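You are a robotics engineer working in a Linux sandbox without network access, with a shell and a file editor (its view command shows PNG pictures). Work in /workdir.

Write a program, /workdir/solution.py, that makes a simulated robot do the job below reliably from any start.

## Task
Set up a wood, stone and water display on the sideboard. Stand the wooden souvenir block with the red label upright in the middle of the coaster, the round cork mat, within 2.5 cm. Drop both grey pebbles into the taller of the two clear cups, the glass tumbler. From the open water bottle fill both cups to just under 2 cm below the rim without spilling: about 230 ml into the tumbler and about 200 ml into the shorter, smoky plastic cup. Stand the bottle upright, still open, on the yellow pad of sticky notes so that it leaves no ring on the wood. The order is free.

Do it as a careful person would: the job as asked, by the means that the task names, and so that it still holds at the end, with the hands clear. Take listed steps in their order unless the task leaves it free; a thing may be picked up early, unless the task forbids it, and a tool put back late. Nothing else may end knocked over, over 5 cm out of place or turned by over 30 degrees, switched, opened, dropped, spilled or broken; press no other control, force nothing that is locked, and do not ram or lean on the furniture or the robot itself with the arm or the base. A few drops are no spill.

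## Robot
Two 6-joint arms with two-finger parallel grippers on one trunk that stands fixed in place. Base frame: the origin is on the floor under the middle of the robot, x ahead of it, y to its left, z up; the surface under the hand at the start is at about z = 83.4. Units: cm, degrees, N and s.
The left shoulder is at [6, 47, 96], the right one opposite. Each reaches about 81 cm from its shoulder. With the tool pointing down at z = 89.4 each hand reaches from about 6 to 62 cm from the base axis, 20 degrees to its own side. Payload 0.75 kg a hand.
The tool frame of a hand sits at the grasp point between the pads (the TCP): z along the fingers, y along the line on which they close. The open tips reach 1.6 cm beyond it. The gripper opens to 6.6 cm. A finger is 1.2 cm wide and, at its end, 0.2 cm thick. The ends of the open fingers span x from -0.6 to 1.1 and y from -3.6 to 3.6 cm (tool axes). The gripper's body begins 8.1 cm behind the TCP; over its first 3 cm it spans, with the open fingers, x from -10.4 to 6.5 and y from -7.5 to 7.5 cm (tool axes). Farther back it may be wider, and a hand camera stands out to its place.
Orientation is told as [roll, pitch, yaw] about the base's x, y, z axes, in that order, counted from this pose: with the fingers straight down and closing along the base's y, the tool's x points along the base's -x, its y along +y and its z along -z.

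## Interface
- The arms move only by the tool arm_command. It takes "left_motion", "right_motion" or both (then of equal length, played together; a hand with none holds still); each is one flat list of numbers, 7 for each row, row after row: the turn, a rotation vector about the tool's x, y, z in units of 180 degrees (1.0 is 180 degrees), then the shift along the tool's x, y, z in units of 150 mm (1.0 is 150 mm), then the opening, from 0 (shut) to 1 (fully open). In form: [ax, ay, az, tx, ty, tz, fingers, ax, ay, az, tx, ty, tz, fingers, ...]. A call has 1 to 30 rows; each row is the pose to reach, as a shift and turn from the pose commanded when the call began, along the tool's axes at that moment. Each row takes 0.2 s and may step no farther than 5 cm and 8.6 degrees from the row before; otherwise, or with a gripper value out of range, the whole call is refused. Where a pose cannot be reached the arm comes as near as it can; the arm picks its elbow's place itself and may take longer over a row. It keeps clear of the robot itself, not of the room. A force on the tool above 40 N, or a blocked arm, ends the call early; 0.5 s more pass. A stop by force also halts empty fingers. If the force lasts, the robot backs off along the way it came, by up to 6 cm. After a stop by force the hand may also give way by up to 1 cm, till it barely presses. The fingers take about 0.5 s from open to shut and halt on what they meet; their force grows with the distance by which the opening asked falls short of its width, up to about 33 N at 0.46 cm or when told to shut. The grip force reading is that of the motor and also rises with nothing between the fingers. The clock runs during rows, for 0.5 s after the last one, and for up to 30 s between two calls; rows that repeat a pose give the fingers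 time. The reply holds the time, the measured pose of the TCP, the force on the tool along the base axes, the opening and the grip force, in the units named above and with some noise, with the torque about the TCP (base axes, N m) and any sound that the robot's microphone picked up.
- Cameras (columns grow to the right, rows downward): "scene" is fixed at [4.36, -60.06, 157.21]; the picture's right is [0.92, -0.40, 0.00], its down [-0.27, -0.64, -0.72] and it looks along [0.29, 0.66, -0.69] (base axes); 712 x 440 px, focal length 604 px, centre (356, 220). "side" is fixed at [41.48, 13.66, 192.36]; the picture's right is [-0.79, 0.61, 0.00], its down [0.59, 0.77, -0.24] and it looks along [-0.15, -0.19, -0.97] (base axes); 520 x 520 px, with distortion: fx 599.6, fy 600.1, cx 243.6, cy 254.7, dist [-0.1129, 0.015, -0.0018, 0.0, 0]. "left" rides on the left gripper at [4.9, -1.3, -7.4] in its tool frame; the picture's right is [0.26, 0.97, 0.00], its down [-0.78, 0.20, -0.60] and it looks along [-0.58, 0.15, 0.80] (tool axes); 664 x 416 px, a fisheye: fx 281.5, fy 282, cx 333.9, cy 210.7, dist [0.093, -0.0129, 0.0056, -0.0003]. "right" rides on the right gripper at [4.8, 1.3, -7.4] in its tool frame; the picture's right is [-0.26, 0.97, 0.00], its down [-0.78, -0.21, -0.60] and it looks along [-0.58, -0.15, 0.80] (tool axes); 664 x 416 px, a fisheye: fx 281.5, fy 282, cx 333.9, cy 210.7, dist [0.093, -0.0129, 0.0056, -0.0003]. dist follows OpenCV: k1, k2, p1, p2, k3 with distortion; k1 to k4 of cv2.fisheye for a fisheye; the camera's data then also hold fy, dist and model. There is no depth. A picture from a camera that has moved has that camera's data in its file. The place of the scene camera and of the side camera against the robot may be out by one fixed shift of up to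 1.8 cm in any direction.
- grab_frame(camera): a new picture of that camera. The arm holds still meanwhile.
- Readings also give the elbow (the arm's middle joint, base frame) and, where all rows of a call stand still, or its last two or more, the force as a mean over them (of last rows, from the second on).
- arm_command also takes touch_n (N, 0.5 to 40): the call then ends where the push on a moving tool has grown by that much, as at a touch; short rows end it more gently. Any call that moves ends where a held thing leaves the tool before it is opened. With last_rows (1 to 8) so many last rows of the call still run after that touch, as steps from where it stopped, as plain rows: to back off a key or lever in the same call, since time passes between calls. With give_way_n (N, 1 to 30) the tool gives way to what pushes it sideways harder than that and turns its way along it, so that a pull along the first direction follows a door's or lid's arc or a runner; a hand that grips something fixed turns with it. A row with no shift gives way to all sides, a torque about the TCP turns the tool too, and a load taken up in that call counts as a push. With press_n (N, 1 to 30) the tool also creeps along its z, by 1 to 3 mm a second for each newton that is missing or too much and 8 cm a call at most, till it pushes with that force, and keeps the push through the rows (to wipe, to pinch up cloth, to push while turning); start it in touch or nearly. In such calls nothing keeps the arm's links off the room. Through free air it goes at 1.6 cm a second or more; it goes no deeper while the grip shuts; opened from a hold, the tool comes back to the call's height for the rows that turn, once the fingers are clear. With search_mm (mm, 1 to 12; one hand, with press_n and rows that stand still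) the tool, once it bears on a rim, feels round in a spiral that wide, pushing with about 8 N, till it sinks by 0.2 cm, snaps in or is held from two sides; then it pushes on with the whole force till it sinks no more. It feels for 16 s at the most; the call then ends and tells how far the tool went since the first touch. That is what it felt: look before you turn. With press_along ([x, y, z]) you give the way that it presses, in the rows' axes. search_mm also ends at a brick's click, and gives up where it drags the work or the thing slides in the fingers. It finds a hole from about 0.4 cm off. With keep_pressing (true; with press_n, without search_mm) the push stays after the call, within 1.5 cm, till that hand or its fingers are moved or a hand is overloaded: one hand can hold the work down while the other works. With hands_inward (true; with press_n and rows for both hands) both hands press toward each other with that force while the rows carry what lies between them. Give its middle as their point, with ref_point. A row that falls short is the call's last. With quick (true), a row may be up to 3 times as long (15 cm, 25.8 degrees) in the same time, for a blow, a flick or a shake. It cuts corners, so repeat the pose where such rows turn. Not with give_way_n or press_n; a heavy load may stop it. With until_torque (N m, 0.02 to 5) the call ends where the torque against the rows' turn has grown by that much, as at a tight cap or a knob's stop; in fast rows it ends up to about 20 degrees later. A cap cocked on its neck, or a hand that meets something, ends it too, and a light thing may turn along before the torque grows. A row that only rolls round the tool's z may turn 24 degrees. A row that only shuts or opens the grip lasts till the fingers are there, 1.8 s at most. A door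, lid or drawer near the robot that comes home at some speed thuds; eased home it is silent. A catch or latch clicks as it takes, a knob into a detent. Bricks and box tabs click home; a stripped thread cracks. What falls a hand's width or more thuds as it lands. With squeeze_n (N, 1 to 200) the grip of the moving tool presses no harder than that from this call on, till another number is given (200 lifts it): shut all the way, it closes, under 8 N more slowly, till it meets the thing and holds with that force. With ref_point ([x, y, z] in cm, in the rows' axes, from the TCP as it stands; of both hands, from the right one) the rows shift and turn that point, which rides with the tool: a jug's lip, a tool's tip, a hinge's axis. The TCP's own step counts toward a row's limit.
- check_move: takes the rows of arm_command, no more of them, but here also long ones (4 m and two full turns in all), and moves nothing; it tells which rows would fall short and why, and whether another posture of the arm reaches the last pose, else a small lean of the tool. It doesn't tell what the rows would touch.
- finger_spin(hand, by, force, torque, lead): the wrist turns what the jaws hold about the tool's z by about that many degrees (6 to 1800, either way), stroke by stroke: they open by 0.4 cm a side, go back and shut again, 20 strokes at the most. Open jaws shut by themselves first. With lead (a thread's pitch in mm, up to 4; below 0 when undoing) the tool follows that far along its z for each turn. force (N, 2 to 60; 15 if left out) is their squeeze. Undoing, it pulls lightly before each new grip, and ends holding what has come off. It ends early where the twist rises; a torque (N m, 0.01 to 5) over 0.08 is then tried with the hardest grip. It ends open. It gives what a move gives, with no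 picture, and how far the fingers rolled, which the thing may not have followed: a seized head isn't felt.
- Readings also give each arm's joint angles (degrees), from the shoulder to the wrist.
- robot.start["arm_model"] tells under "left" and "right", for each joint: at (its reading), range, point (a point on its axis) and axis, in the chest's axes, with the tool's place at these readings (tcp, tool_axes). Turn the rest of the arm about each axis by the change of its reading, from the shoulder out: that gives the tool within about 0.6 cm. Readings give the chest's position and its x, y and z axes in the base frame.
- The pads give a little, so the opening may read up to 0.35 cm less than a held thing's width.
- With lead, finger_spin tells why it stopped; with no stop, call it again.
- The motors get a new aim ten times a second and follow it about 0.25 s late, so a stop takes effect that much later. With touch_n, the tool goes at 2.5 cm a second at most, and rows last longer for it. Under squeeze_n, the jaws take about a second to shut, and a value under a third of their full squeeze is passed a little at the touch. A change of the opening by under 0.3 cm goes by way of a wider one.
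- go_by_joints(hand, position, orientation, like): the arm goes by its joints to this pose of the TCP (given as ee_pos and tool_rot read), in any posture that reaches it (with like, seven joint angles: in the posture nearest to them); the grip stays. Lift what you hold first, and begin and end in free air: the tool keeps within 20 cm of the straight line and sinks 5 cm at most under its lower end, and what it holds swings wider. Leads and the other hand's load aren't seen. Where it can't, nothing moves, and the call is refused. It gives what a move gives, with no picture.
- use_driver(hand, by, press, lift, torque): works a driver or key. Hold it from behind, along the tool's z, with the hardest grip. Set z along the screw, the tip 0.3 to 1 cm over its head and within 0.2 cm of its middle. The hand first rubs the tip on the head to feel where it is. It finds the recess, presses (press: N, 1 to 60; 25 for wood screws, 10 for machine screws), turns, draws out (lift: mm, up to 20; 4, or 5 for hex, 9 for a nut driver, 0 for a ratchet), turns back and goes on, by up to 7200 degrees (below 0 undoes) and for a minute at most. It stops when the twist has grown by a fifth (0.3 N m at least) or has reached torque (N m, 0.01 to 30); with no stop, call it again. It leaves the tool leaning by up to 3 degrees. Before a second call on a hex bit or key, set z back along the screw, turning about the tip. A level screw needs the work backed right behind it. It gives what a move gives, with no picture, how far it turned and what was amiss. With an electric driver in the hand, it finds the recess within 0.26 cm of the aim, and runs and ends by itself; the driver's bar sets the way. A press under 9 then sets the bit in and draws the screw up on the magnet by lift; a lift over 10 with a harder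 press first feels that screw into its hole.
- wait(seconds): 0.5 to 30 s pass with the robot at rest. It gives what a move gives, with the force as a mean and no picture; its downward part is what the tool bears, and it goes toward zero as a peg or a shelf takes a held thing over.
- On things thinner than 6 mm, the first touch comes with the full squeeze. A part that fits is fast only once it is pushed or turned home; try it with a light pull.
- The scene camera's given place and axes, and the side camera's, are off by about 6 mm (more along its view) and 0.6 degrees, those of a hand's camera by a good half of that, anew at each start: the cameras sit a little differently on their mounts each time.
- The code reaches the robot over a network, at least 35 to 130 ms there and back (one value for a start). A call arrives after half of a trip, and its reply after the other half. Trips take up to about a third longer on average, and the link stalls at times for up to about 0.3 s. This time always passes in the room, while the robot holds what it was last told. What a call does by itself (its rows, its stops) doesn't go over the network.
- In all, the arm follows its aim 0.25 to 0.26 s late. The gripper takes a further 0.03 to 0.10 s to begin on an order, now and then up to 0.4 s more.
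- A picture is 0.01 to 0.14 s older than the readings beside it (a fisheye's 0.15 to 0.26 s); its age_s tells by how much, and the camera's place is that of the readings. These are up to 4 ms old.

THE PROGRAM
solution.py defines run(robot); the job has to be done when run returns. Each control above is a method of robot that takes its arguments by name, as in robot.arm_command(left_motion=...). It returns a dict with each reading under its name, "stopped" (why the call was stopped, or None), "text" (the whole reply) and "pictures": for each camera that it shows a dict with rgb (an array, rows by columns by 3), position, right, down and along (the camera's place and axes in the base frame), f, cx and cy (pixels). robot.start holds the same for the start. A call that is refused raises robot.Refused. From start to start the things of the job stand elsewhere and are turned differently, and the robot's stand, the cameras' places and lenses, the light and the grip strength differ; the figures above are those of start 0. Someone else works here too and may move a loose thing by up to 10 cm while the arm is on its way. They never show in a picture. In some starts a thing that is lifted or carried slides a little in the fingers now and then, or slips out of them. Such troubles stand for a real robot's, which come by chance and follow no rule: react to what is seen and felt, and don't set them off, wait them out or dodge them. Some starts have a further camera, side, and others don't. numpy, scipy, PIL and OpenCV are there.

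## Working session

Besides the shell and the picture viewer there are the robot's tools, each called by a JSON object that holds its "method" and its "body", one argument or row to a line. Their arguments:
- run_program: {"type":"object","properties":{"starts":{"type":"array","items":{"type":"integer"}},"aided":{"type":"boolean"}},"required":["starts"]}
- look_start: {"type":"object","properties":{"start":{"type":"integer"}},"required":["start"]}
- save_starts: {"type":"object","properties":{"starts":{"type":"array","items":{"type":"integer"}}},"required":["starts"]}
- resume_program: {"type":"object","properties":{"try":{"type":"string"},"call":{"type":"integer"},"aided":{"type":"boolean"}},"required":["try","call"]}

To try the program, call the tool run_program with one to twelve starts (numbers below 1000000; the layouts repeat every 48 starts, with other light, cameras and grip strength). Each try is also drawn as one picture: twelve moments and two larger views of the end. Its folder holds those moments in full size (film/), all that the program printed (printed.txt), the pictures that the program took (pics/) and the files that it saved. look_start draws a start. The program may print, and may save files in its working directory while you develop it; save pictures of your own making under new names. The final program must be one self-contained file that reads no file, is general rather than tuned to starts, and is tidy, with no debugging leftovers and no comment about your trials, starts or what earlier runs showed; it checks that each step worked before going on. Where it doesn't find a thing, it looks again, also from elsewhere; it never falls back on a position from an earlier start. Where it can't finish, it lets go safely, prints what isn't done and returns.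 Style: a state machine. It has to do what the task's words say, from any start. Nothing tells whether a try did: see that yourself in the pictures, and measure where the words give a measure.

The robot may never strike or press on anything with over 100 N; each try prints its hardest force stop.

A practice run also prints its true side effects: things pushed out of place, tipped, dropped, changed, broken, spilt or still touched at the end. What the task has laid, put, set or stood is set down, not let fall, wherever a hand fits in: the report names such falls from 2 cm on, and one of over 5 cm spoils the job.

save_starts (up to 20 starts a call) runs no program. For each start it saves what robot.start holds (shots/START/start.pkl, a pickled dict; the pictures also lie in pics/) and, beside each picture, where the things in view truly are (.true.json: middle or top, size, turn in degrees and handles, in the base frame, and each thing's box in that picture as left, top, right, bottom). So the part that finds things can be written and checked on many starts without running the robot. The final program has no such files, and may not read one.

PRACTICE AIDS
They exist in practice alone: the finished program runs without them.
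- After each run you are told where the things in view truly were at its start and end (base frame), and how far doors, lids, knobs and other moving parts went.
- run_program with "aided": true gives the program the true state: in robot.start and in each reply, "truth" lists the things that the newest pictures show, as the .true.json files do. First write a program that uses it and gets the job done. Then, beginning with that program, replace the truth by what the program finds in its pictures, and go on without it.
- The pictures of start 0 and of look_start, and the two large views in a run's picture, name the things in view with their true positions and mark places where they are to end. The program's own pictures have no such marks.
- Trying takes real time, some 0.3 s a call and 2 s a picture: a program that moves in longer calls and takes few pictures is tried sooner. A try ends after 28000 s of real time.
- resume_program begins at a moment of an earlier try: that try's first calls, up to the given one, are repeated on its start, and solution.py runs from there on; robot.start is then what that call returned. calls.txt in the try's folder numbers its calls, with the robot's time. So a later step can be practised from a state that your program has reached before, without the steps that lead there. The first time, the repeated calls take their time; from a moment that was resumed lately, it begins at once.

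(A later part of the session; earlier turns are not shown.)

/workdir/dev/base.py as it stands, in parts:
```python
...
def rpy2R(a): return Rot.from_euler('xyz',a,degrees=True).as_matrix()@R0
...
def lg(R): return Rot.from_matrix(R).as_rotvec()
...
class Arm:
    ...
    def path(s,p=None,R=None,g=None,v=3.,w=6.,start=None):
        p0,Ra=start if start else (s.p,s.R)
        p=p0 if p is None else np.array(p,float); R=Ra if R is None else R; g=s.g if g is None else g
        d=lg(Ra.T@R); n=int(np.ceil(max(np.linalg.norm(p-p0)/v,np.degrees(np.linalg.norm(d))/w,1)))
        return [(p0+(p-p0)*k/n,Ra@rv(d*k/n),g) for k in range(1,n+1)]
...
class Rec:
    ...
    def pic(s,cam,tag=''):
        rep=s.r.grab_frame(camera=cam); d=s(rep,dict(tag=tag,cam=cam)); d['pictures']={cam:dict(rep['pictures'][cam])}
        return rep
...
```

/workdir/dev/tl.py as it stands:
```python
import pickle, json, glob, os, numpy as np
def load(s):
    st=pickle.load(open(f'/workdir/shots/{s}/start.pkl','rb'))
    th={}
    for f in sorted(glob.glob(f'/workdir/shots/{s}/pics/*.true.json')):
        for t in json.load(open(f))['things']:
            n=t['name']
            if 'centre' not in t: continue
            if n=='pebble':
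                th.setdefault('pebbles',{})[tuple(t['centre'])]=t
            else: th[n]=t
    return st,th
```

{"method": "run_program", "body": {
  "starts": [2],
  "aided": true
}}

```text
start 2: the program ran to its end; ended at 21 s after 31 calls; force stops 0; side effects: none; picture: runs/004_start2/film.png
truly, at the start (base frame, cm): wooden souvenir block middle [37.5, -4.0, 89.7], turned -90.0 degrees; coaster top [31.8, 14.3, 84.0], turned 135.0 degrees; pebble middle [33.6, -25.3, 84.1], turned 179.0 degrees; tumbler middle [30.2, -15.6, 88.0], turned 93.0 degrees; pebble middle [50.9, -22.8, 84.1], turned 171.0 degrees; water bottle middle [41.0, -31.5, 94.1], turned 73.0 degrees; clear pen cup middle [47.6, -10.4, 87.2], turned -127.0 degrees; sticky notes middle [52.5, -34.8, 83.9], turned -63.0 degrees; right light bar button middle [52.2, -49.3, 95.6], slid to -0.0 (shut 0.0, open 0.3); model ship middle [45.3, 68.0, 103.6], turned -90.0 degrees; lid middle [47.0, -43.4, 84.1], turned -90.0 degrees; forest picture block middle [39.5, 59.7, 87.4], turned -90.0 degrees; keepsake chest lid middle [50.4, 16.4, 95.4], turned to -0.0 degrees (shut 0.0, open 92.0); camera middle [48.5, 12.0, 101.1], turned -90.0 degrees
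truly, at the end (base frame, cm): wooden souvenir block middle [37.5, -4.0, 89.7], turned -90.0 degrees; coaster top [31.8, 14.3, 84.0], turned 135.0 degrees; pebble middle [33.6, -25.3, 84.1], turned 179.0 degrees; tumbler middle [30.2, -15.6, 88.0], turned 93.0 degrees; pebble middle [50.9, -22.8, 84.1], turned 171.0 degrees; water bottle middle [41.0, -31.5, 94.1], turned 73.0 degrees; clear pen cup middle [47.6, -10.4, 87.2], turned -127.0 degrees; sticky notes middle [52.5, -34.8, 83.9], turned -63.0 degrees; camera middle [48.5, 12.0, 101.1], turned -90.0 degrees; coaster middle [31.8, 14.3, 83.7], turned 135.0 degrees; keepsake chest lid middle [50.4, 16.4, 95.4], turned to -0.0 degrees (shut 0.0, open 92.0); brass trophy middle [50.0, 0.7, 93.1], turned -90.0 degrees; right light bar button middle [52.2, -49.3, 95.6], slid to -0.0 (shut 0.0, open 0.3); lid middle [47.0, -43.4, 84.1], turned -90.0 degrees; keepsake chest drawer middle [48.6, 16.4, 85.7], slid to 0.0 (shut 0.0, open 9.0); keepsake chest middle [50.7, 16.4, 89.0], turned -90.0 degrees
truly, parts that move: right light bar button slides from 0 (shut) to 3 (open) mm: -0 at the start, -0 to -0 on the way, -0 at the end; keepsake chest lid turns from 0 (shut) to 92 (open) degrees: -0 at the start, -0 to -0 on the way, -0 at the end; keepsake chest drawer slides from 0 (shut) to 90 (open) mm: 0 at the start, 0 to 0 on the way, 0 at the end; sideboard drawer slides from 0 (shut) to 195 (open) mm: 0 at the start, 0 to 0 on the way, 0 at the end
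'tilt': 0, 'foot_top_z': [83.4, 92.6]}, {'name': 'pebble', 'centre': [50.9, -22.8, 84.1], 'size': [2.0, 2.3, 1.3], 'yaw': 171.0, 'tilt': 0, 'foot_top_z': [83.4, 84.8]}, {'name': 'water bottle', 'centre': [41.0, -31.5, 94.1], 'size': [6.4, 6.4, 21.3], 'yaw': 73.0, 'tilt': 0, 'foot_top_z': [83.4, 104.7]}, {'name': 'clear pen cup', 'centre': [47.6, -10.4, 87.2], 'size': [7.6, 7.4, 7.5], 'yaw': -127.0, 'tilt': 0, 'foot_top_z': [83.4, 91.0]}, {'name': 'sticky notes', 'centre': [52.5, -34.8, 83.9], 'size': [7.6, 7.6, 1.0], 'yaw': -63.0, 'tilt': 0, 'foot_top_z': [83.4, 84.4]}, {'name': 'lid', 'centre': [47.0, -43.4, 84.1], 'size': [3.2, 3.2, 1.3], 'yaw': -90.0, 'tilt': 0, 'foot_top_z': [83.4, 84.7]}, {'name': 'right light bar button', 'centre': [52.2, -49.3, 95.6], 'moves': 'slides', 'axis': [1.0, 0.0, 0.0], 'now': -0.0, 'shut_open': [0.0, 0.3]}, {'name': 'model ship', 'centre': [45.3, 68.0, 103.6], 'size': [46.5, 14.3, 40.3], 'yaw': -90.0, 'tilt': 0, 'foot_top_z': [83.4, 123.8]}, {'name': 'forest picture block', 'centre': [39.5, 59.7, 87.4], 'size': [11.6, 2.0, 7.9], 'yaw': -90.0, 'tilt': 0, 'foot_top_z': [83.4, 91.3]}, {'name': 'brass trophy', 'centre': [50.0, 0.7, 93.1], 'size': [6.0, 6.0, 19.4], 'yaw': -90.0, 'tilt': 0, 'foot_top_z': [83.4, 102.8]}, {'name': 'keepsake chest lid', 'centre': [50.4, 16.4, 95.4], 'handles': [[42.2, 16.4, 95.4]], 'moves': 'turns', 'axis': [0.0, 1.0, 0.0], 'pivot': [57.5, 16.4, 94.6], 'now': -0.0, 'shut_open': [0.0, 92.0]}, {'name': 'camera', 'centre': [48.5, 12.0, 101.1], 'size': [12.8, 11.3, 10.0], 'yaw': -90.0, 'tilt': 0, 'foot_top_z': [96.1, 106.1]}]
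 t 14.2 p [ 25.93  25.26 112.25] err [-0.07  0.26  0.25] rot err [ 0.3 -0.6  0.6] F [0.1, 1.0, 5.9] T [0.25, 0.32, -0.02] w 6.6 0.1 q [45.5, -20.8, 0.0, 100.5, 3.0, 85.7, -13.9]
 t 16.0 p [ 29.89  12.45 101.76] err [-0.11  0.45 -0.24] rot err [ 1.2 -0.1  0.4] F [-7.1, 7.6, -2.4] T [0.37, 0.15, -0.03] w 6.6 0.1 q [52.3, -2.2, 0.0, 104.0, 7.9, 55.4, -20.7]
 t 17.6 p [26.99  5.42 95.63] err [-0.01  0.42 -0.37] rot err [ 0.9 -0.2 -0.2] F [-3.8, 13.1, -4.1] T [-0.4, -0.03, -0.06] w 6.6 0.0 q [67.3, 9.7, 0.0, 101.4, -13.2, 47.2, 29.1]
 t 19.6 p [27.22 -1.58 94.5 ] err [ 0.22  0.42 -0.5 ] rot err [ 1.1 -0.5 -0.3] F [-5.0, 18.0, -3.9] T [-0.27, -0.2, -0.12] w 6.6 0.2 q [71.6, 32.0, 0.0, 66.7, -14.4, 75.3, 64.1]
 t 21.4 p [ 27.15   4.59 107.92] err [ 0.15 -0.41 -2.08] rot err [ 2.6  0.1 -0. ] F [-0.4, -0.8, -8.6] T [-0.33, -0.24, -0.02] w 6.6 0.0 q [66.7, 15.6, 0.0, 66.6, -7.6, 86.9, 26.1]
```

```bash
cd /workdir; ls runs/004_start2 runs/004_start2/pics | head -60; cut -c1-900 runs/004_start2/printed.txt | head -90; head -8 runs/004_start2/calls.txt | cut -c1-200
```

```text
runs/004_start2:
calls.txt
film
film.png
pics
printed.txt
rec.pkl
solution.py

runs/004_start2/pics:
000_left.json
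000_left.png
000_right.json
000_right.png
000_scene.json
000_scene.png
000_side.json
000_side.png
004_right.json
004_right.png
007_right.json
007_right.png
011_right.json
011_right.png
014_right.json
014_right.png
017_right.json
017_right.png
020_right.json
020_right.png
021_scene.json
021_scene.png
022_side.json
022_side.png
026_left.json
026_left.png
028_left.json
028_left.png
030_left.json
030_left.png
033_left.json
033_left.png
/workdir/runs/004_start2 ['Refused', 'start']
[{'name': 'wooden souvenir block', 'centre': [37.5, -4.0, 89.7], 'size': [11.8, 5.0, 12.5], 'yaw': -90.0, 'tilt': 0, 'foot_top_z': [83.4, 95.9]}, {'name': 'coaster', 'top': [31.8, 14.3, 84.0], 'size': [8.0, 8.0], 'yaw': 135.0}, {'name': 'pebble', 'centre': [33.6, -25.3, 84.1], 'size': [2.8, 2.1, 1.3], 'yaw': 179.0, 'tilt': 0, 'foot_top_z': [83.4, 84.7]}, {'name': 'tumbler', 'centre': [30.2, -15.6, 88.0], 'size': [8.0, 7.8, 9.2], 'yaw': 93.0, 'tilt': 0, 'foot_top_z': [83.4, 92.6]}, {'name': 'pebble', 'centre': [50.9, -22.8, 84.1], 'size': [2.0, 2.3, 1.3], 'yaw': 171.0, 'tilt': 0, 'foot_top_z': [83.4, 84.8]}, {'name': 'water bottle', 'centre': [41.0, -31.5, 94.1], 'size': [6.4, 6.4, 21.3], 'yaw': 73.0, 'tilt': 0, 'foot_top_z': [83.4, 104.7]}, {'name': 'clear pen cup', 'centre': [47.6, -10.4, 87.2], 'size': [7.6, 7.4, 7.5], 'yaw': -127.0, 'tilt': 0, 'foot_top_z': [83.4, 91.0]}, {'name': 'st
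t: 1.2
left_ee_pos: [30.08, 47.04, 115.82]
left_tool_rot: [-0.1, 0.3, -0.1]
left_wrist_force: [1.0, -0.5, 0.7]
left_ft_torque: [0.1, -0.01, 0.05]
left_grip_width: 6.6
left_finger_force: 0.0
left_joint angles: [-0.2, -19.3, 0.0, 90.8, 0.1, 108.8, -0.3]
left_elbow: [1.76, 46.69, 126.04]
right_ee_pos: [30.33, -39.92, 117.57]
right_tool_rot: [-0.3, 1.0, 0.2]
right_wrist_force: [5.0, 0.5, -2.0]
right_ft_torque: [0.2, -0.35, 0.08]
right_grip_width: 6.61
right_finger_force: 0.1
right_joint angles: [16.2, -15.3, 0.0, 83.7, 0.0, 112.7, 16.0]
right_elbow: [3.66, -47.55, 126.71]
right joints allow a turn about the tool's z of: [150.0, -190.0]
chest position: [-0.0, -0.01, 96.01]
chest axes: [[1.0, 0.0, 0.0], [0.0, 1.0, 0.0], [0.0, 0.0, 1.0]]
dict_keys(['stopped', 'text', 't', 'left_ee_pos', 'left_tool_rot', 'left_wrist_force', 'left_ft_torque', 'left_grip_width', 'left_finger_force', 'left_joint angles', 'left_elbow', 'right_ee_pos', 'right_tool_rot', 'right_wrist_force', 'right_ft_torque', 'right_grip_width', 'right_finger_force', 'right_joint angles', 'right_elbow', "right joints allow a turn about the tool's z of", 'chest position', 'chest axes', 'truth', 'pictures']) []
[{'name': 'wooden souvenir block', 'centre': [37.5, -4.0, 89.7], 'size': [11.8, 5.0, 12.5], 'yaw': -90.0, 'tilt': 0, 'foot_top_z': [83.4, 95.9]}, {'name': 'coaster', 'top': [31.8, 14.3, 84.0], 'size': [8.0, 8.0], 'yaw': 135.0}, {'name': 'pebble', 'centre': [33.6, -25.3, 84.1], 'size': [2.8, 2.1, 1.3], 'yaw': 179.0, 'tilt': 0, 'foot_top_z': [83.4, 84.7]}, {'name': 'tumbler', 'centre': [30.2, -15.6, 88.0], 'size': [8.0, 7.8, 9.2], 'yaw': 93.0, 'tilt': 0, 'foot_top_z': [83.4, 92.6]}, {'name': 'pebble', 'centre': [50.9, -22.8, 84.1], 'size': [2.0, 2.3, 1.3], 'yaw': 171.0, 'tilt': 0, 'foot_top_z': [83.4, 84.8]}, {'name':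 'water bottle', 'centre': [41.0, -31.5, 94.1], 'size': [6.4, 6.4, 21.3], 'yaw': 73.0, 'tilt': 0, 'foot_top_z': [83.4, 104.7]}, {'name': 'clear pen cup', 'centre': [47.6, -10.4, 87.2], 'size': [7.6, 7.4, 7.5], 'yaw': -127.0, 'tilt': 0, 'foot_top_z': [83.4, 91.0]}, {'name': 'st
{'stopped': None, 'text': 'every row is in reach', 'every row is in reach': ''}
a t 2.7 p [ 28.39 -37.17 113.37] err [ 0.19 -0.   -0.03] rot err [-0.3  0.3 -0.6] F [9.3, 3.4, 9.9] T [-0.23, 0.31, -0.02] w 6.61 0.1 q [23.8, -26.2, 0.0, 101.7, -0.2, 95.0, 0.4]
{'stopped': None, 'text': 'every row is in reach', 'every row is in reach': ''}
b t 4.2 p [ 30.12 -36.28 105.43] err [0.09 0.08 0.03] rot err [-0.3  0.7 -0.2] F [9.0, 4.8, 7.4] T [-0.1, 0.21, -0.02] w 6.61 0.1 q [24.1, -37.1, 0.0, 128.4, -0.3, 59.6, 0.5]
{'stopped': None, 'text': 'every row is in reach', 'every row is in reach': ''}
c t 5.4 p [ 31.99 -35.43  99.66] err [0.13 0.12 0.26] rot err [ 0.1  0.  -0.1] F [5.7, 4.9, 5.3] T [-0.16, 0.17, 0.02] w 6.61 0.1 q [24.2, -38.9, 0.0, 146.9, -0.6, 27.0, 0.8]
{'stopped': None, 'text': 'every row is in reach', 'every row is in reach': ''}
d t 6.6 p [ 32.91 -35.07  96.93] err [0.14 0.07 0.53] rot err [-0.1 -0.4  0.2] F [-0.7, -0.4, 9.1] T [-0.09, 0.24, -0.03] w 6.61 0.1 q [23.9, -35.6, 0.0, 160.2, -0.4, -4.9, 0.0]
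{'stopped': None, 'text': 'every row is in reach', 'every row is in reach': ''}
e t 7.6 p [ 34.78 -34.32  95.86] err [0.18 0.01 0.46] rot err [-0.1 -0.6 -0.1] F [1.6, 0.9, 9.4] T [-0.13, 0.22, 0.02] w 6.61 0.0 q [24.0, -22.8, 0.0, 164.1, 0.6, -31.8, -0.8]
{'stopped': None, 'text': 'every row is in reach', 'every row is in reach': ''}
f t 8.8 p [ 35.81 -33.8   95.84] err [0.3  0.13 0.44] rot err [-0.1 -0.5  0. ] F [3.2, 2.3, 8.7] T [-0.13, 0.24, -0.07] w 6.61 0.2 q [24.0, -2.9, 0.0, 166.9, 0.2, -69.4, -0.4]
taken [{'name': 'wooden souvenir block', 'centre': [37.5, -4.0, 89.7], 'size': [11.8, 5.0, 12.5], 'yaw': -90.0, 'tilt': 0, 'foot_top_z': [83.4, 95.9]}, {'name': 'coaster', 'top': [31.8, 14.3, 84.0], 'size': [8.0, 8.0], 'yaw': 135.0}, {'name': 'pebble', 'centre': [33.6, -25.3, 84.1], 'size': [2.8, 2.1, 1.3], 'yaw': 179.0, 'tilt': 0, 'foot_top_z': [83.4, 84.7]}, {'name': 'tumbler', 'centre': [30.2, -15.6, 88.0], 'size': [8.0, 7.8, 9.2], 'yaw': 93.0, 'tilt': 0, 'foot_top_z': [83.4, 92.6]}, {'name': 'pebble', 'centre': [50.9, -22.8, 84.1], 'size': [2.0, 2.3, 1.3], 'yaw': 171.0, 'tilt': 0, 'foot_top_z': [83.4, 84.8]}, {'name': 'water bottle', 'centre': [41.0, -31.5, 94.1], 'size': [6.4, 6.4, 21.3], 'yaw': 73.0, 'tilt': 0, 'foot_top_z': [83.4, 104.7]}, {'name': 'clear pen cup', 'centre': [47.6, -10.4, 87.2], 'size': [7.6, 7.4, 7.5], 'yaw': -127.0, 'tilt': 0, 'foot_top_z': [83.4, 91.0]}, {'name
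 t 14.2 p [ 25.93  25.26 112.25] err [-0.07  0.26  0.25] rot err [ 0.3 -0.6  0.6] F [0.1, 1.0, 5.9] T [0.25, 0.32, -0.02] w 6.6 0.1 q [45.5, -20.8, 0.0, 100.5, 3.0, 85.7, -13.9]
 t 16.0 p [ 29.89  12.45 101.76] err [-0.11  0.45 -0.24] rot err [ 1.2 -0.1  0.4] F [-7.1, 7.6, -2.4] T [0.37, 0.15, -0.03] w 6.6 0.1 q [52.3, -2.2, 0.0, 104.0, 7.9, 55.4, -20.7]
 t 17.6 p [26.99  5.42 95.63] err [-0.01  0.42 -0.37] rot err [ 0.9 -0.2 -0.2] F [-3.8, 13.1, -4.1] T [-0.4, -0.03, -0.06] w 6.6 0.0 q [67.3, 9.7, 0.0, 101.4, -13.2, 47.2, 29.1]
 t 19.6 p [27.22 -1.58 94.5 ] err [ 0.22  0.42 -0.5 ] rot err [ 1.1 -0.5 -0.3] F [-5.0, 18.0, -3.9] T [-0.27, -0.2, -0.12] w 6.6 0.2 q [71.6, 32.0, 0.0, 66.7, -14.4, 75.3, 64.1]
 t 21.4 p [ 27.15   4.59 107.92] err [ 0.15 -0.41 -2.08] rot err [ 2.6  0.1 -0. ] F [-0.4, -0.8, -8.6] T [-0.33, -0.24, -0.02] w 6.6 0.0 q [66.7, 15.6, 0.0, 66.6, -7.6, 86.9, 26.1]
1 1.2 s arm_command
2 1.2 s check_move
3 2.7 s arm_command
4 2.8 s grab_frame
5 2.8 s check_move
6 4.2 s arm_command
7 4.2 s grab_frame
8 4.2 s check_move
```

```bash
cd /workdir; cat > dev/mont.py <<'E'
import sys,cv2,numpy as np
def mont(ims,cols,out,labels=None,gamma=1.0):
    h=max(i.shape[0] for i in ims); w=max(i.shape[1] for i in ims)
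    rows=(len(ims)+cols-1)//cols
    M=np.zeros((rows*h,cols*w,3),np.uint8)
    for k,i in enumerate(ims):
        if i.ndim==2: i=cv2.cvtColor(i,cv2.COLOR_GRAY2BGR)
        if gamma!=1: i=(255*(i/255.)**gamma).astype(np.uint8)
        i=np.ascontiguousarray(i).copy()
        if labels: cv2.putText(i,str(labels[k]),(3,14),0,.45,(0,255,255),1)
        M[k//cols*h:k//cols*h+i.shape[0],k%cols*w:k%cols*w+i.shape[1]]=i
    cv2.imwrite(out,M)
if __name__=='__main__':
    out,cols,g=sys.argv[1],int(sys.argv[2]),float(sys.argv[3])
    fs=sys.argv[4:]
    mont([cv2.imread(f) for f in fs],cols,out,[f.split('/')[-1] for f in fs],g)
E
P=runs/004_start2/pics; python3 dev/mont.py v/a.png 2 0.8 $P/0{04,07,11,14,17,20}_right.png $P/0{26,28,30,33}_left.png
```

```text
(no output)
```

View /workdir/v/a.png

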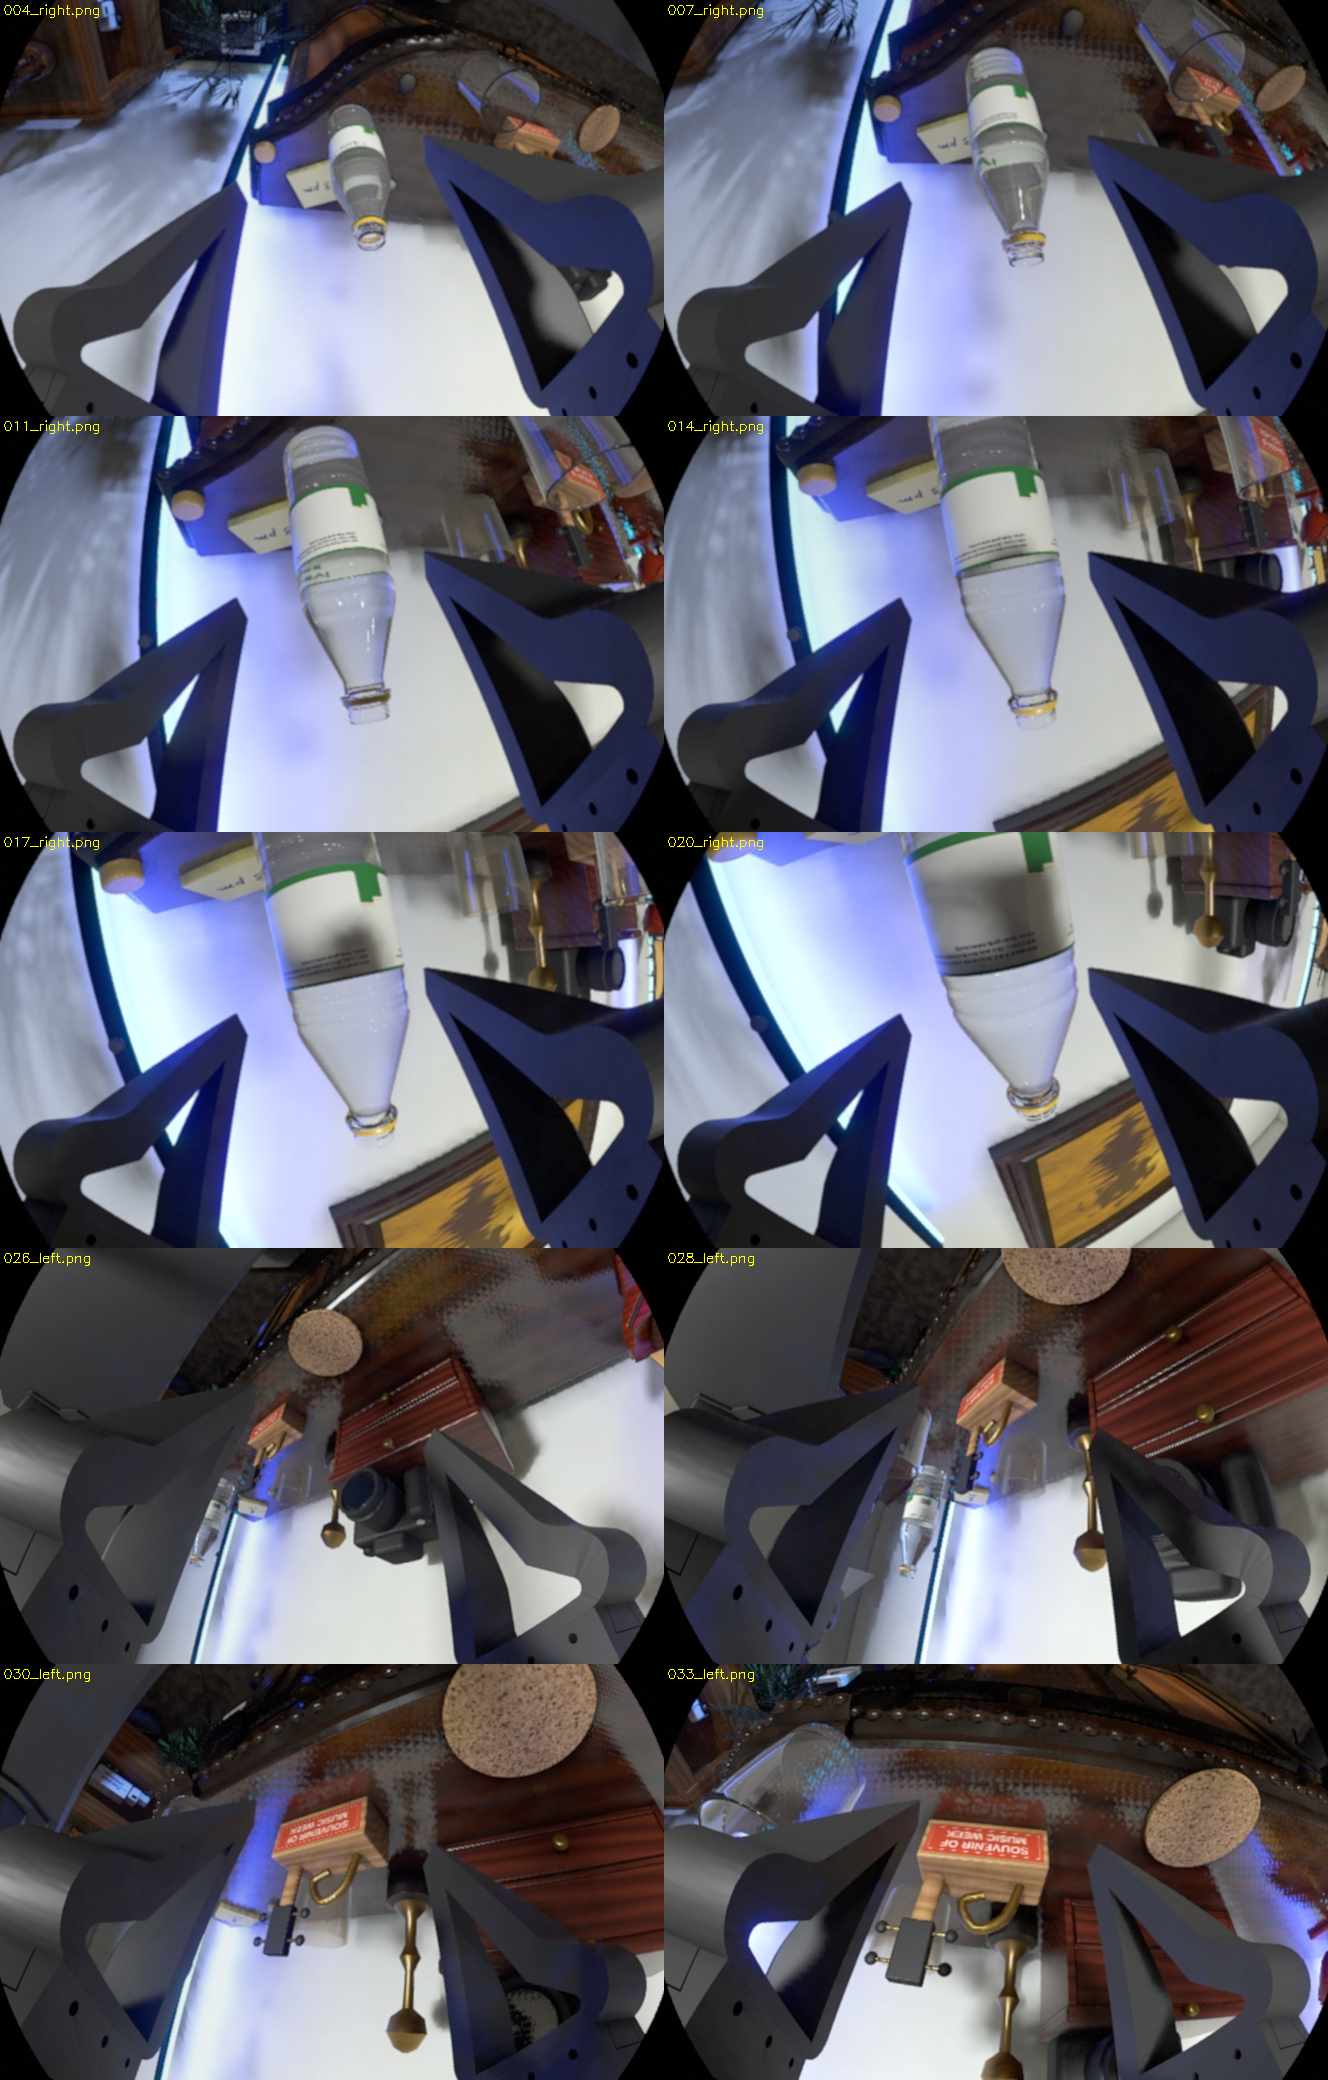

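```bash
cd /workdir; cat > dev/cam.py <<'E'
import numpy as np, cv2
from scipy.spatial.transform import Rotation as Rot
class Cam:
    def __init__(s,pic):
        s.pos=np.array(pic['position'],float)
        M=np.array([pic['right'],pic['down'],pic['along']],float).T
        u,_,v=np.linalg.svd(M); s.R=u@v
        s.f=np.array([pic['f'],pic.get('fy',pic['f'])]); s.c=np.array([pic['cx'],pic['cy']])
        s.model=pic.get('model'); s.d=np.array(pic.get('dist',np.zeros(5)),float); s.rgb=pic.get('rgb')
    def moved(s,x):
        import copy
        c=copy.copy(s); c.R=Rot.from_rotvec(x[:3]).as_matrix()@s.R; c.pos=s.pos+x[3:6]; return c
    def px(s,P): return s.lens((np.asarray(P,float)-s.pos)@s.R)
    def lens(s,Q):
        if s.model=='fisheye':
            r=np.hypot(Q[...,0],Q[...,1])+1e-9; t=np.arctan2(r,Q[...,2]); t2=t*t; d=s.d
            td=t*(1+t2*(d[0]+t2*(d[1]+t2*(d[2]+t2*d[3]))))
            return Q[...,:2]*(td/r)[...,None]*s.f+s.c
        z=np.maximum(Q[...,2],1e-3); x=Q[...,0]/z; y=Q[...,1]/z; d=s.d; r2=np.minimum(x*x+y*y,1.5)
        k=1+r2*(d[0]+r2*(d[1]+r2*d[4]))
        return np.stack([x*k+2*d[2]*x*y+d[3]*(r2+2*x*x),y*k+d[2]*(r2+2*y*y)+2*d[3]*x*y],-1)*s.f+s.c
    def ray(s,uv):
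        m=(np.asarray(uv,float)-s.c)/s.f; d=s.d
        if s.model=='fisheye':
            td=np.hypot(m[...,0],m[...,1])+1e-9; t=td.copy()
            for _ in range(12):
                t2=t*t; t=0.5*t+0.5*td/(1+t2*(d[0]+t2*(d[1]+t2*(d[2]+t2*d[3]))))
            Q=np.concatenate([m*(np.sin(t)/td)[...,None],np.cos(t)[...,None]],-1)
        else:
            Q=np.concatenate([m,np.ones_like(m[...,:1])],-1)
            for _ in range(8): Q[...,:2]+=m-(s.lens(Q)-s.c)/s.f
            Q/=np.linalg.norm(Q,axis=-1,keepdims=True)
        return Q@s.R.T
    def hit(s,uv,z):
        r=s.ray(uv); return s.pos+r*((z-s.pos[2])/r[...,2])[...,None]
E
cat > dev/t1.py <<'E'
import sys; sys.path.insert(0,'/workdir/dev')
from tl import *; from cam import *
from scipy.optimize import least_squares
np.set_printoptions(precision=2,suppress=True,linewidth=160)
a=np.linspace(0,2*np.pi,48,endpoint=False)
def pts(t):
    n=t['name']; c=np.array(t['centre']); s=t['size']; z0,z1=t['foot_top_z']; y=np.radians(t['yaw'])
    ring=lambda r,z:np.c_[c[0]+r*np.cos(a),c[1]+r*np.sin(a),np.full(48,z)]
    if n in('lid','coaster'): return np.r_[ring(s[0]/2,z0),ring(s[0]/2,z1)]
    if n=='sticky notes':
        q=np.array([[i,j] for i in(-1,1) for j in (-1,1)])*3.8@np.array([[np.cos(y),np.sin(y)],[-np.sin(y),np.cos(y)]])+c[:2]
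        return np.r_[np.c_[q,[z0]*4],np.c_[q,[z1]*4]]
    if n=='pebble':
        b=np.linspace(-1.4,1.4,7); q=np.array([[np.cos(u)*np.cos(v)*s[0]/2,np.sin(u)*np.cos(v)*s[1]/2,np.sin(v)*s[2]/2] for u in a[::2] for v in b])
        return q@Rot.from_euler('z',y).as_matrix().T+c
    if n=='tumbler': return np.r_[ring(3.5,z0),ring(3.95,z1)]
    if n=='clear pen cup': return np.r_[ring(3.1,z0),ring(3.75,z1)]
for s in range(0,24):
  st,_=load(s)
  for cam in ('scene','side','right'):
    C=Cam(st['pictures'][cam]); H,W=C.rgb.shape[:2]
    T=[t for t in json.load(open(f'shots/{s}/pics/000_{cam}.true.json'))['things'] if 'box' in t and 'size' in t and 'centre' in t and t['name'] in('lid','coaster','sticky notes','pebble') and t['box'][0]>0 and t['box'][1]>0 and t['box'][2]<W and t['box'][3]<H]
    if len(T)<4: continue
    P=[pts(t) for t in T]
    def res(x):
        c=C.moved(x); r=[]
        for t,p in zip(T,P):
            u=c.px(p); b=np.array(t['box']); r+=list((u.min(0)+u.max(0))/2-(b[:2]+b[2:])/2)
        return np.r_[r,x[3:]/2]
    o=least_squares(res,np.zeros(6)); x=o.x
    extra=''
    if cam=='right':
        tcp=np.array(st['right_ee_pos']); extra=C.pos+x[3:]+Rot.from_rotvec(x[:3]).apply(tcp-C.pos)-tcp
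    print(s,cam,len(T),'rot',np.degrees(x[:3]),'pos',x[3:],'rms %.2f -> %.2f'%(np.std(res(np.zeros(6))),np.std(o.fun)),extra)
E
python3 dev/t1.py
```

```text
0 scene 5 rot [-1.08  0.65 -0.04] pos [ 0.47  1.73 -0.52] rms 4.95 -> 0.33 
0 side 5 rot [ 0.57 -0.    0.14] pos [-0.02  0.3  -0.23] rms 2.50 -> 0.15 
0 right 4 rot [ 4.48 -0.11 -3.09] pos [-0.56 -0.23  0.71] rms 7.75 -> 0.33 [-0.62  0.09  0.63]
1 side 4 rot [-0.65 -0.01 -0.21] pos [-0.06  0.34 -0.41] rms 3.76 -> 0.17 
1 right 4 rot [-2.23 -4.29 -2.54] pos [-0.99  2.13 -1.56] rms 5.50 -> 2.37 [-0.52  1.63 -1.13]
2 scene 4 rot [1.85 1.19 1.43] pos [ 2.6  -2.17 -0.54] rms 7.15 -> 2.15 
2 side 4 rot [ 0.37 -0.3  -0.47] pos [ 0.57  0.45 -0.01] rms 3.54 -> 0.41 
3 scene 4 rot [-0.16  0.08  0.14] pos [ 0.99  0.2  -0.04] rms 1.77 -> 0.22 
3 side 4 rot [-0.37 -0.29  0.29] pos [ 0.11 -0.01 -0.35] rms 1.95 -> 0.27 
4 scene 4 rot [ 0.97 -0.41 -0.39] pos [ 1.59 -0.55  0.21] rms 5.86 -> 0.66 
4 side 4 rot [ 0.66 -0.03  0.34] pos [ 0.07 -0.06 -0.68] rms 2.31 -> 0.21 
4 right 4 rot [5.32 1.61 8.46] pos [ 3.82 -4.96 -1.25] rms 6.22 -> 2.21 [ 3.7  -3.54 -1.44]
5 scene 5 rot [-0.8  -0.45  0.69] pos [ 0.25  0.05 -0.94] rms 3.60 -> 0.52 
5 side 5 rot [-0.48 -0.18 -0.08] pos [-0.04 -0.09 -0.16] rms 3.30 -> 0.11 
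6 scene 5 rot [-0.37  0.19  0.31] pos [-0.26  1.4  -0.02] rms 1.76 -> 0.42 
6 side 5 rot [ 0.02 -0.13 -0.08] pos [-0.02  0.3  -0.4 ] rms 1.04 -> 0.15 
7 right 4 rot [-1.53 -0.56 -4.05] pos [ 0.4  -0.03 -0.6 ] rms 9.47 -> 0.35 [ 0.36 -0.56 -0.51]
8 scene 5 rot [-0.38  0.33  0.2 ] pos [ 0.23  1.39 -0.52] rms 3.09 -> 0.24 
8 side 5 rot [ 0.12  0.24 -0.13] pos [-0.09 -0.2  -0.25] rms 0.97 -> 0.23 
8 right 4 rot [-3.32 -2.76 -0.96] pos [0.95 1.85 0.  ] rms 9.73 -> 0.54 [1.28 1.35 0.32]
9 scene 4 rot [ 0.   -0.28  0.49] pos [ 0.75  0.26 -0.12] rms 2.83 -> 0.18 
9 right 4 rot [-0.62 -1.04 -2.78] pos [-0.5   0.46  0.59] rms 4.50 -> 0.20 [-0.44  0.14  0.69]
10 scene 4 rot [ 0.34 -0.11  0.52] pos [ 0.72 -7.63 -4.71] rms 8.27 -> 1.60 
10 side 5 rot [-0.14 -0.4  -0.04] pos [ 0.12 -0.03 -0.49] rms 2.17 -> 0.20 
11 scene 5 rot [ 0.25  0.63 -0.52] pos [-0.26  0.55 -0.09] rms 4.19 -> 0.20 
11 side 4 rot [0.09 1.53 0.05] pos [1.07 0.68 2.05] rms 1.82 -> 0.46 
11 right 4 rot [-5.12 -3.99 -4.37] pos [-2.53  4.46 -4.12] rms 6.73 -> 4.18 [-2.16  3.43 -3.61]
12 scene 5 rot [ 0.23  0.9  -0.17] pos [-0.33 -1.02 -0.57] rms 4.70 -> 0.18 
12 side 5 rot [ 0.02  0.33 -0.71] pos [0.13 0.1  0.09] rms 2.63 -> 0.61 
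12 right 4 rot [0.96 9.88 0.44] pos [6.31 0.09 1.56] rms 5.18 -> 1.60 [4.97 0.25 0.85]
13 scene 4 rot [ 4.02 -0.45  2.52] pos [ 2.96 -5.97 -5.22] rms 4.11 -> 2.07 
13 side 5 rot [0.09 0.11 0.25] pos [-0.11  0.79 -0.54] rms 3.49 -> 0.22 
13 right 5 rot [ 1.46 -0.24  2.54] pos [0.49 0.32 0.37] rms 7.21 -> 0.46 [0.57 0.73 0.37]
14 scene 4 rot [-0.05  0.4   0.4 ] pos [-0.82  0.66  1.93] rms 2.21 -> 0.54 
14 side 4 rot [ 0.44  0.09 -0.38] pos [-0.04  0.27  0.16] rms 2.12 -> 0.15 
15 scene 5 rot [-0.41  0.16  0.13] pos [-0.17  0.86  0.03] rms 2.44 -> 0.71 
15 side 5 rot [-0.04  0.17 -0.59] pos [ 0.11 -0.03 -0.24] rms 1.65 -> 0.13 
16 scene 5 rot [-0.67 -0.02 -0.1 ] pos [-0.56  0.56 -0.37] rms 4.02 -> 0.19 
16 side 5 rot [-0.13  0.39 -0.26] pos [-0.35 -0.14 -0.56] rms 3.79 -> 0.87 
17 side 5 rot [-0.31 -0.12  0.01] pos [ 0.54 -0.37 -0.46] rms 1.85 -> 0.25 
17 right 4 rot [-4.51  2.65 -1.38] pos [2.36 1.12 0.44] rms 9.75 -> 2.61 [1.97 0.42 0.37]
18 scene 5 rot [-0.91  0.5  -1.6 ] pos [-0.87  3.75  1.07] rms 2.92 -> 1.77 
18 side 5 rot [-0.08  0.57  0.09] pos [0.27 0.42 0.19] rms 2.45 -> 0.22 
19 scene 4 rot [-1.33  0.87 -0.14] pos [-0.45  1.38  2.66] rms 2.51 -> 0.74 
19 side 4 rot [ 0.28  0.09 -0.17] pos [-0.02 -0.36 -0.45] rms 1.08 -> 0.24 
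20 scene 4 rot [-0.16  0.71 -0.36] pos [ 0.22 -0.23 -0.28] rms 3.21 -> 0.25 
20 side 4 rot [0.34 0.07 0.03] pos [-0.13  0.55 -0.86] rms 3.33 -> 0.26 
20 right 4 rot [1.34 0.97 3.1 ] pos [ 0.44 -0.41 -0.49] rms 8.78 -> 0.31 [ 0.36  0.02 -0.59]
21 scene 5 rot [-0.5  -0.1   0.61] pos [-1.09 -1.16  0.44] rms 2.87 -> 0.28 
21 side 5 rot [-0.55  0.7  -0.03] pos [ 0.05 -0.2  -0.97] rms 4.46 -> 0.18 
21 right 4 rot [0.33 0.28 5.88] pos [ 1.84 -1.99  2.78] rms 8.98 -> 2.79 [ 1.92 -1.47  2.75]
22 scene 4 rot [1.73 2.48 2.55] pos [ 4.31 -4.68  0.01] rms 7.95 -> 2.74 
22 side 4 rot [ 0.38 -0.42  0.11] pos [ 0.19 -0.21 -0.31] rms 4.20 -> 0.18 
22 right 4 rot [3.1  0.5  4.15] pos [ 0.21 -0.42  0.07] rms 10.30 -> 0.10 [ 0.21  0.34 -0.02]
23 scene 5 rot [-0.04  0.93  0.01] pos [ 0.13  0.86 -0.75] rms 8.47 -> 0.81 
23 side 5 rot [0.32 0.08 0.45] pos [-0.09 -0.15 -0.9 ] rms 1.55 -> 0.27 
23 right 5 rot [0.85 2.01 2.27] pos [-0.28 -0.46  0.89] rms 7.75 -> 0.39 [-0.5  -0.16  0.71]
```

```bash
cd /workdir; cat > dev/t2.py <<'E'
import sys; sys.path.insert(0,'/workdir/dev')
from tl import *; from cam import *; from mont import mont
rec=pickle.load(open('runs/004_start2/rec.pkl','rb'))
P={r['extra']['tag']:r for r in rec if r['pictures']}
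ims=[]
for tag in 'cdf':
    C=Cam(P[tag]['pictures']['right']); b=np.array([41,-31.5,83.4])
    u=b-C.pos; u[2]=0; u/=np.linalg.norm(u); v=np.array([u[1],-u[0],0])
    s,z=np.meshgrid(np.arange(-6,6,1/40),np.arange(23,-2,-1/40))
    uv=C.px(b+s[...,None]*v+z[...,None]*[0,0,1]).astype(np.float32)
    im=cv2.remap(C.rgb[:,:,::-1],uv[...,0],uv[...,1],cv2.INTER_CUBIC)
    for k in range(0,23): cv2.line(im,(0,(23-k)*40),(15,(23-k)*40),(0,0,255)); cv2.putText(im,str(k),(16,(23-k)*40+4),0,.4,(0,0,255))
    for k in range(12): cv2.line(im,(k*40,0),(k*40,15),(0,0,255))
    ims.append(im); print(C.pos-b,np.linalg.norm((C.pos-b)[:2]))
mont(ims,3,'v/a.png')
E
python3 dev/t2.py
```

```text
[-17.6   -6.3   18.05] 18.693581786270922
[-16.81  -6.04  12.96] 17.862186316349966
[-12.93  -4.32   8.16] 13.63258229390162
```

View /workdir/v/a.png

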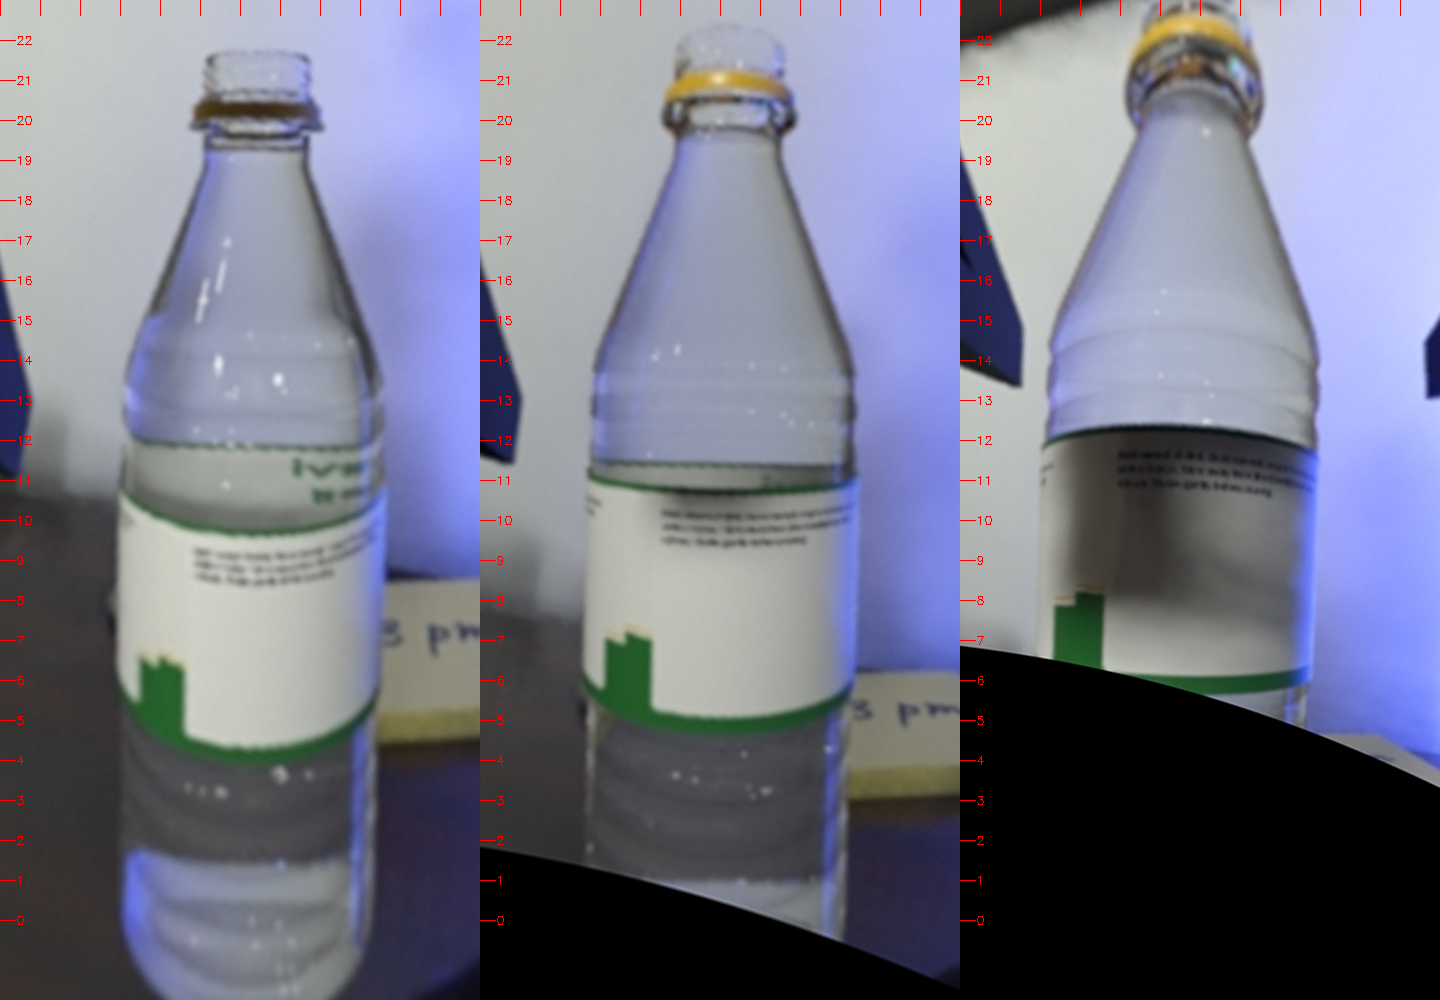

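```bash
cd /workdir
cat > dev/kin.py <<'E'
import numpy as np
from scipy.spatial.transform import Rotation as Rot
def _rod(a,t):
    K=np.array([[0,-a[2],a[1]],[a[2],0,-a[0]],[-a[1],a[0],0]]); return np.eye(3)+np.sin(t)*K+(1-np.cos(t))*K@K
class Kin:
    def __init__(s,start,hand):
        m=start['arm_model'][hand]; k=[0,1,3,4,5,6]
        s.at=np.radians(m['at'])[k]; s.lim=np.radians(m['range'])[k]
        c=np.array(start['chest position'])
        s.pt=np.array(m['point'])[k]+c; s.ax=np.array(m['axis'])[k]; s.ax/=np.linalg.norm(s.ax,axis=1)[:,None]
        s.tcp=np.array(m['tcp'])+c; u,_,v=np.linalg.svd(np.array(m['tool_axes']).T); s.R=u@v
    def fk(s,q):
        R=np.eye(3); t=np.zeros(3); P=[];A=[]
        for i in range(6):
            P.append(R@s.pt[i]+t); A.append(R@s.ax[i])
            r=_rod(s.ax[i],q[i]-s.at[i]); t=t+R@(s.pt[i]-r@s.pt[i]); R=R@r
        return R@s.tcp+t,R@s.R,np.array(P),np.array(A)
    def ik(s,p,R,q,n=40):
        q=q.copy()
        for _ in range(n):
            pp,RR,P,A=s.fk(q); e=np.r_[(p-pp)/20,Rot.from_matrix(R@RR.T).as_rotvec()]
            if e@e<1e-7: break
            J=np.r_[np.cross(A,pp-P).T/20,A.T]
            d=np.linalg.solve(J.T@J+1e-4*np.eye(6),J.T@e); q=np.clip(q+d*min(1,.4/np.abs(d).max()),*s.lim.T)
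        return q,np.linalg.norm(e)
E
python3 - <<'E'
import sys; sys.path.insert(0,'/workdir/dev')
from tl import *; from kin import *; from base import *
np.set_printoptions(precision=2,suppress=True,linewidth=160)
rec=pickle.load(open('runs/004_start2/rec.pkl','rb'))
st,_=load(2)
for h in('right','left'):
  K=Kin(st,h)
  for r in rec:
    if r['extra'].get('hand')==h:
        q=np.radians(r[h+'_joint angles'])[[0,1,3,4,5,6]]; p,R,P,A=K.fk(q)
        print(h,p-r[h+'_ee_pos'],np.degrees(lg(R@rpy2R(r[h+'_tool_rot']).T)),P[2]-r[h+'_elbow'])
  p,R,P,A=K.fk(np.zeros(6)); print(p,R,P,A,sep='\n')
E
```

```text
right [ 0.01 -0.02  0.03] [ 0.    0.01 -0.04] [ 0.25 -0.06 -0.2 ]
right [ 0.01 -0.03  0.  ] [-0.04  0.04  0.03] [-0.21  0.18 -0.09]
right [-0.01 -0.04 -0.03] [-0.05  0.03 -0.07] [-0.22  0.08  0.1 ]
right [0.01 0.   0.05] [-0.02 -0.06  0.02] [-0.06 -0.22  0.13]
right [-0.01 -0.01  0.01] [ 0.03 -0.04  0.02] [-0.18 -0.09  0.19]
right [-0.    0.    0.03] [-0.01 -0.05  0.03] [-0.09 -0.03 -0.12]
right [ 0.01 -0.01 -0.01] [ 0.   -0.04 -0.08] [ 0.04 -0.14 -0.29]
right [-0.03  0.   -0.01] [ 0.08 -0.02  0.04] [ 0.13  0.17 -0.04]
[ 11.94 -47.01 175.98]
[[ 1. -0. -0.]
 [ 0.  1. -0.]
 [ 0.  0.  1.]]
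[[  6.   -47.01  91.21]
 [  6.   -47.01  96.01]
 [ 11.95 -47.01 126.01]
 [ 11.95 -47.   146.01]
 [ 11.95 -47.01 156.01]
 [ 11.95 -47.01 166.48]]
[[ 0.  0.  1.]
 [-0.  1.  0.]
 [-0.  1. -0.]
 [ 0.  0.  1.]
 [-0.  1. -0.]
 [-0. -0.  1.]]
left [-0.02 -0.01 -0.02] [ 0.01  0.1  -0.02] [ 0.08 -0.25 -0.22]
left [-0.03 -0.02  0.06] [-0.05  0.02 -0.11] [-0.08  0.17  0.01]
left [ 0.03  0.02 -0.05] [0.08 0.09 0.11] [0.07 0.16 0.03]
left [ 0.01  0.   -0.  ] [-0.   -0.02  0.04] [ 0.14 -0.22 -0.03]
left [-0.02  0.02  0.02] [0.04 0.   0.03] [-0.08  0.13  0.1 ]
[ 11.96  46.99 175.99]
[[ 1.  0. -0.]
 [-0.  1.  0.]
 [ 0. -0.  1.]]
[[  6.    46.99  91.2 ]
 [  6.    46.99  96.01]
 [ 11.96  46.99 126.01]
 [ 11.96  46.99 146.01]
 [ 11.96  46.99 156.02]
 [ 11.97  46.99 166.49]]
[[ 0.  0. -1.]
 [-0.  1.  0.]
 [-0.  1.  0.]
 [-0.  0. -1.]
 [-0.  1. -0.]
 [ 0. -0. -1.]]
```

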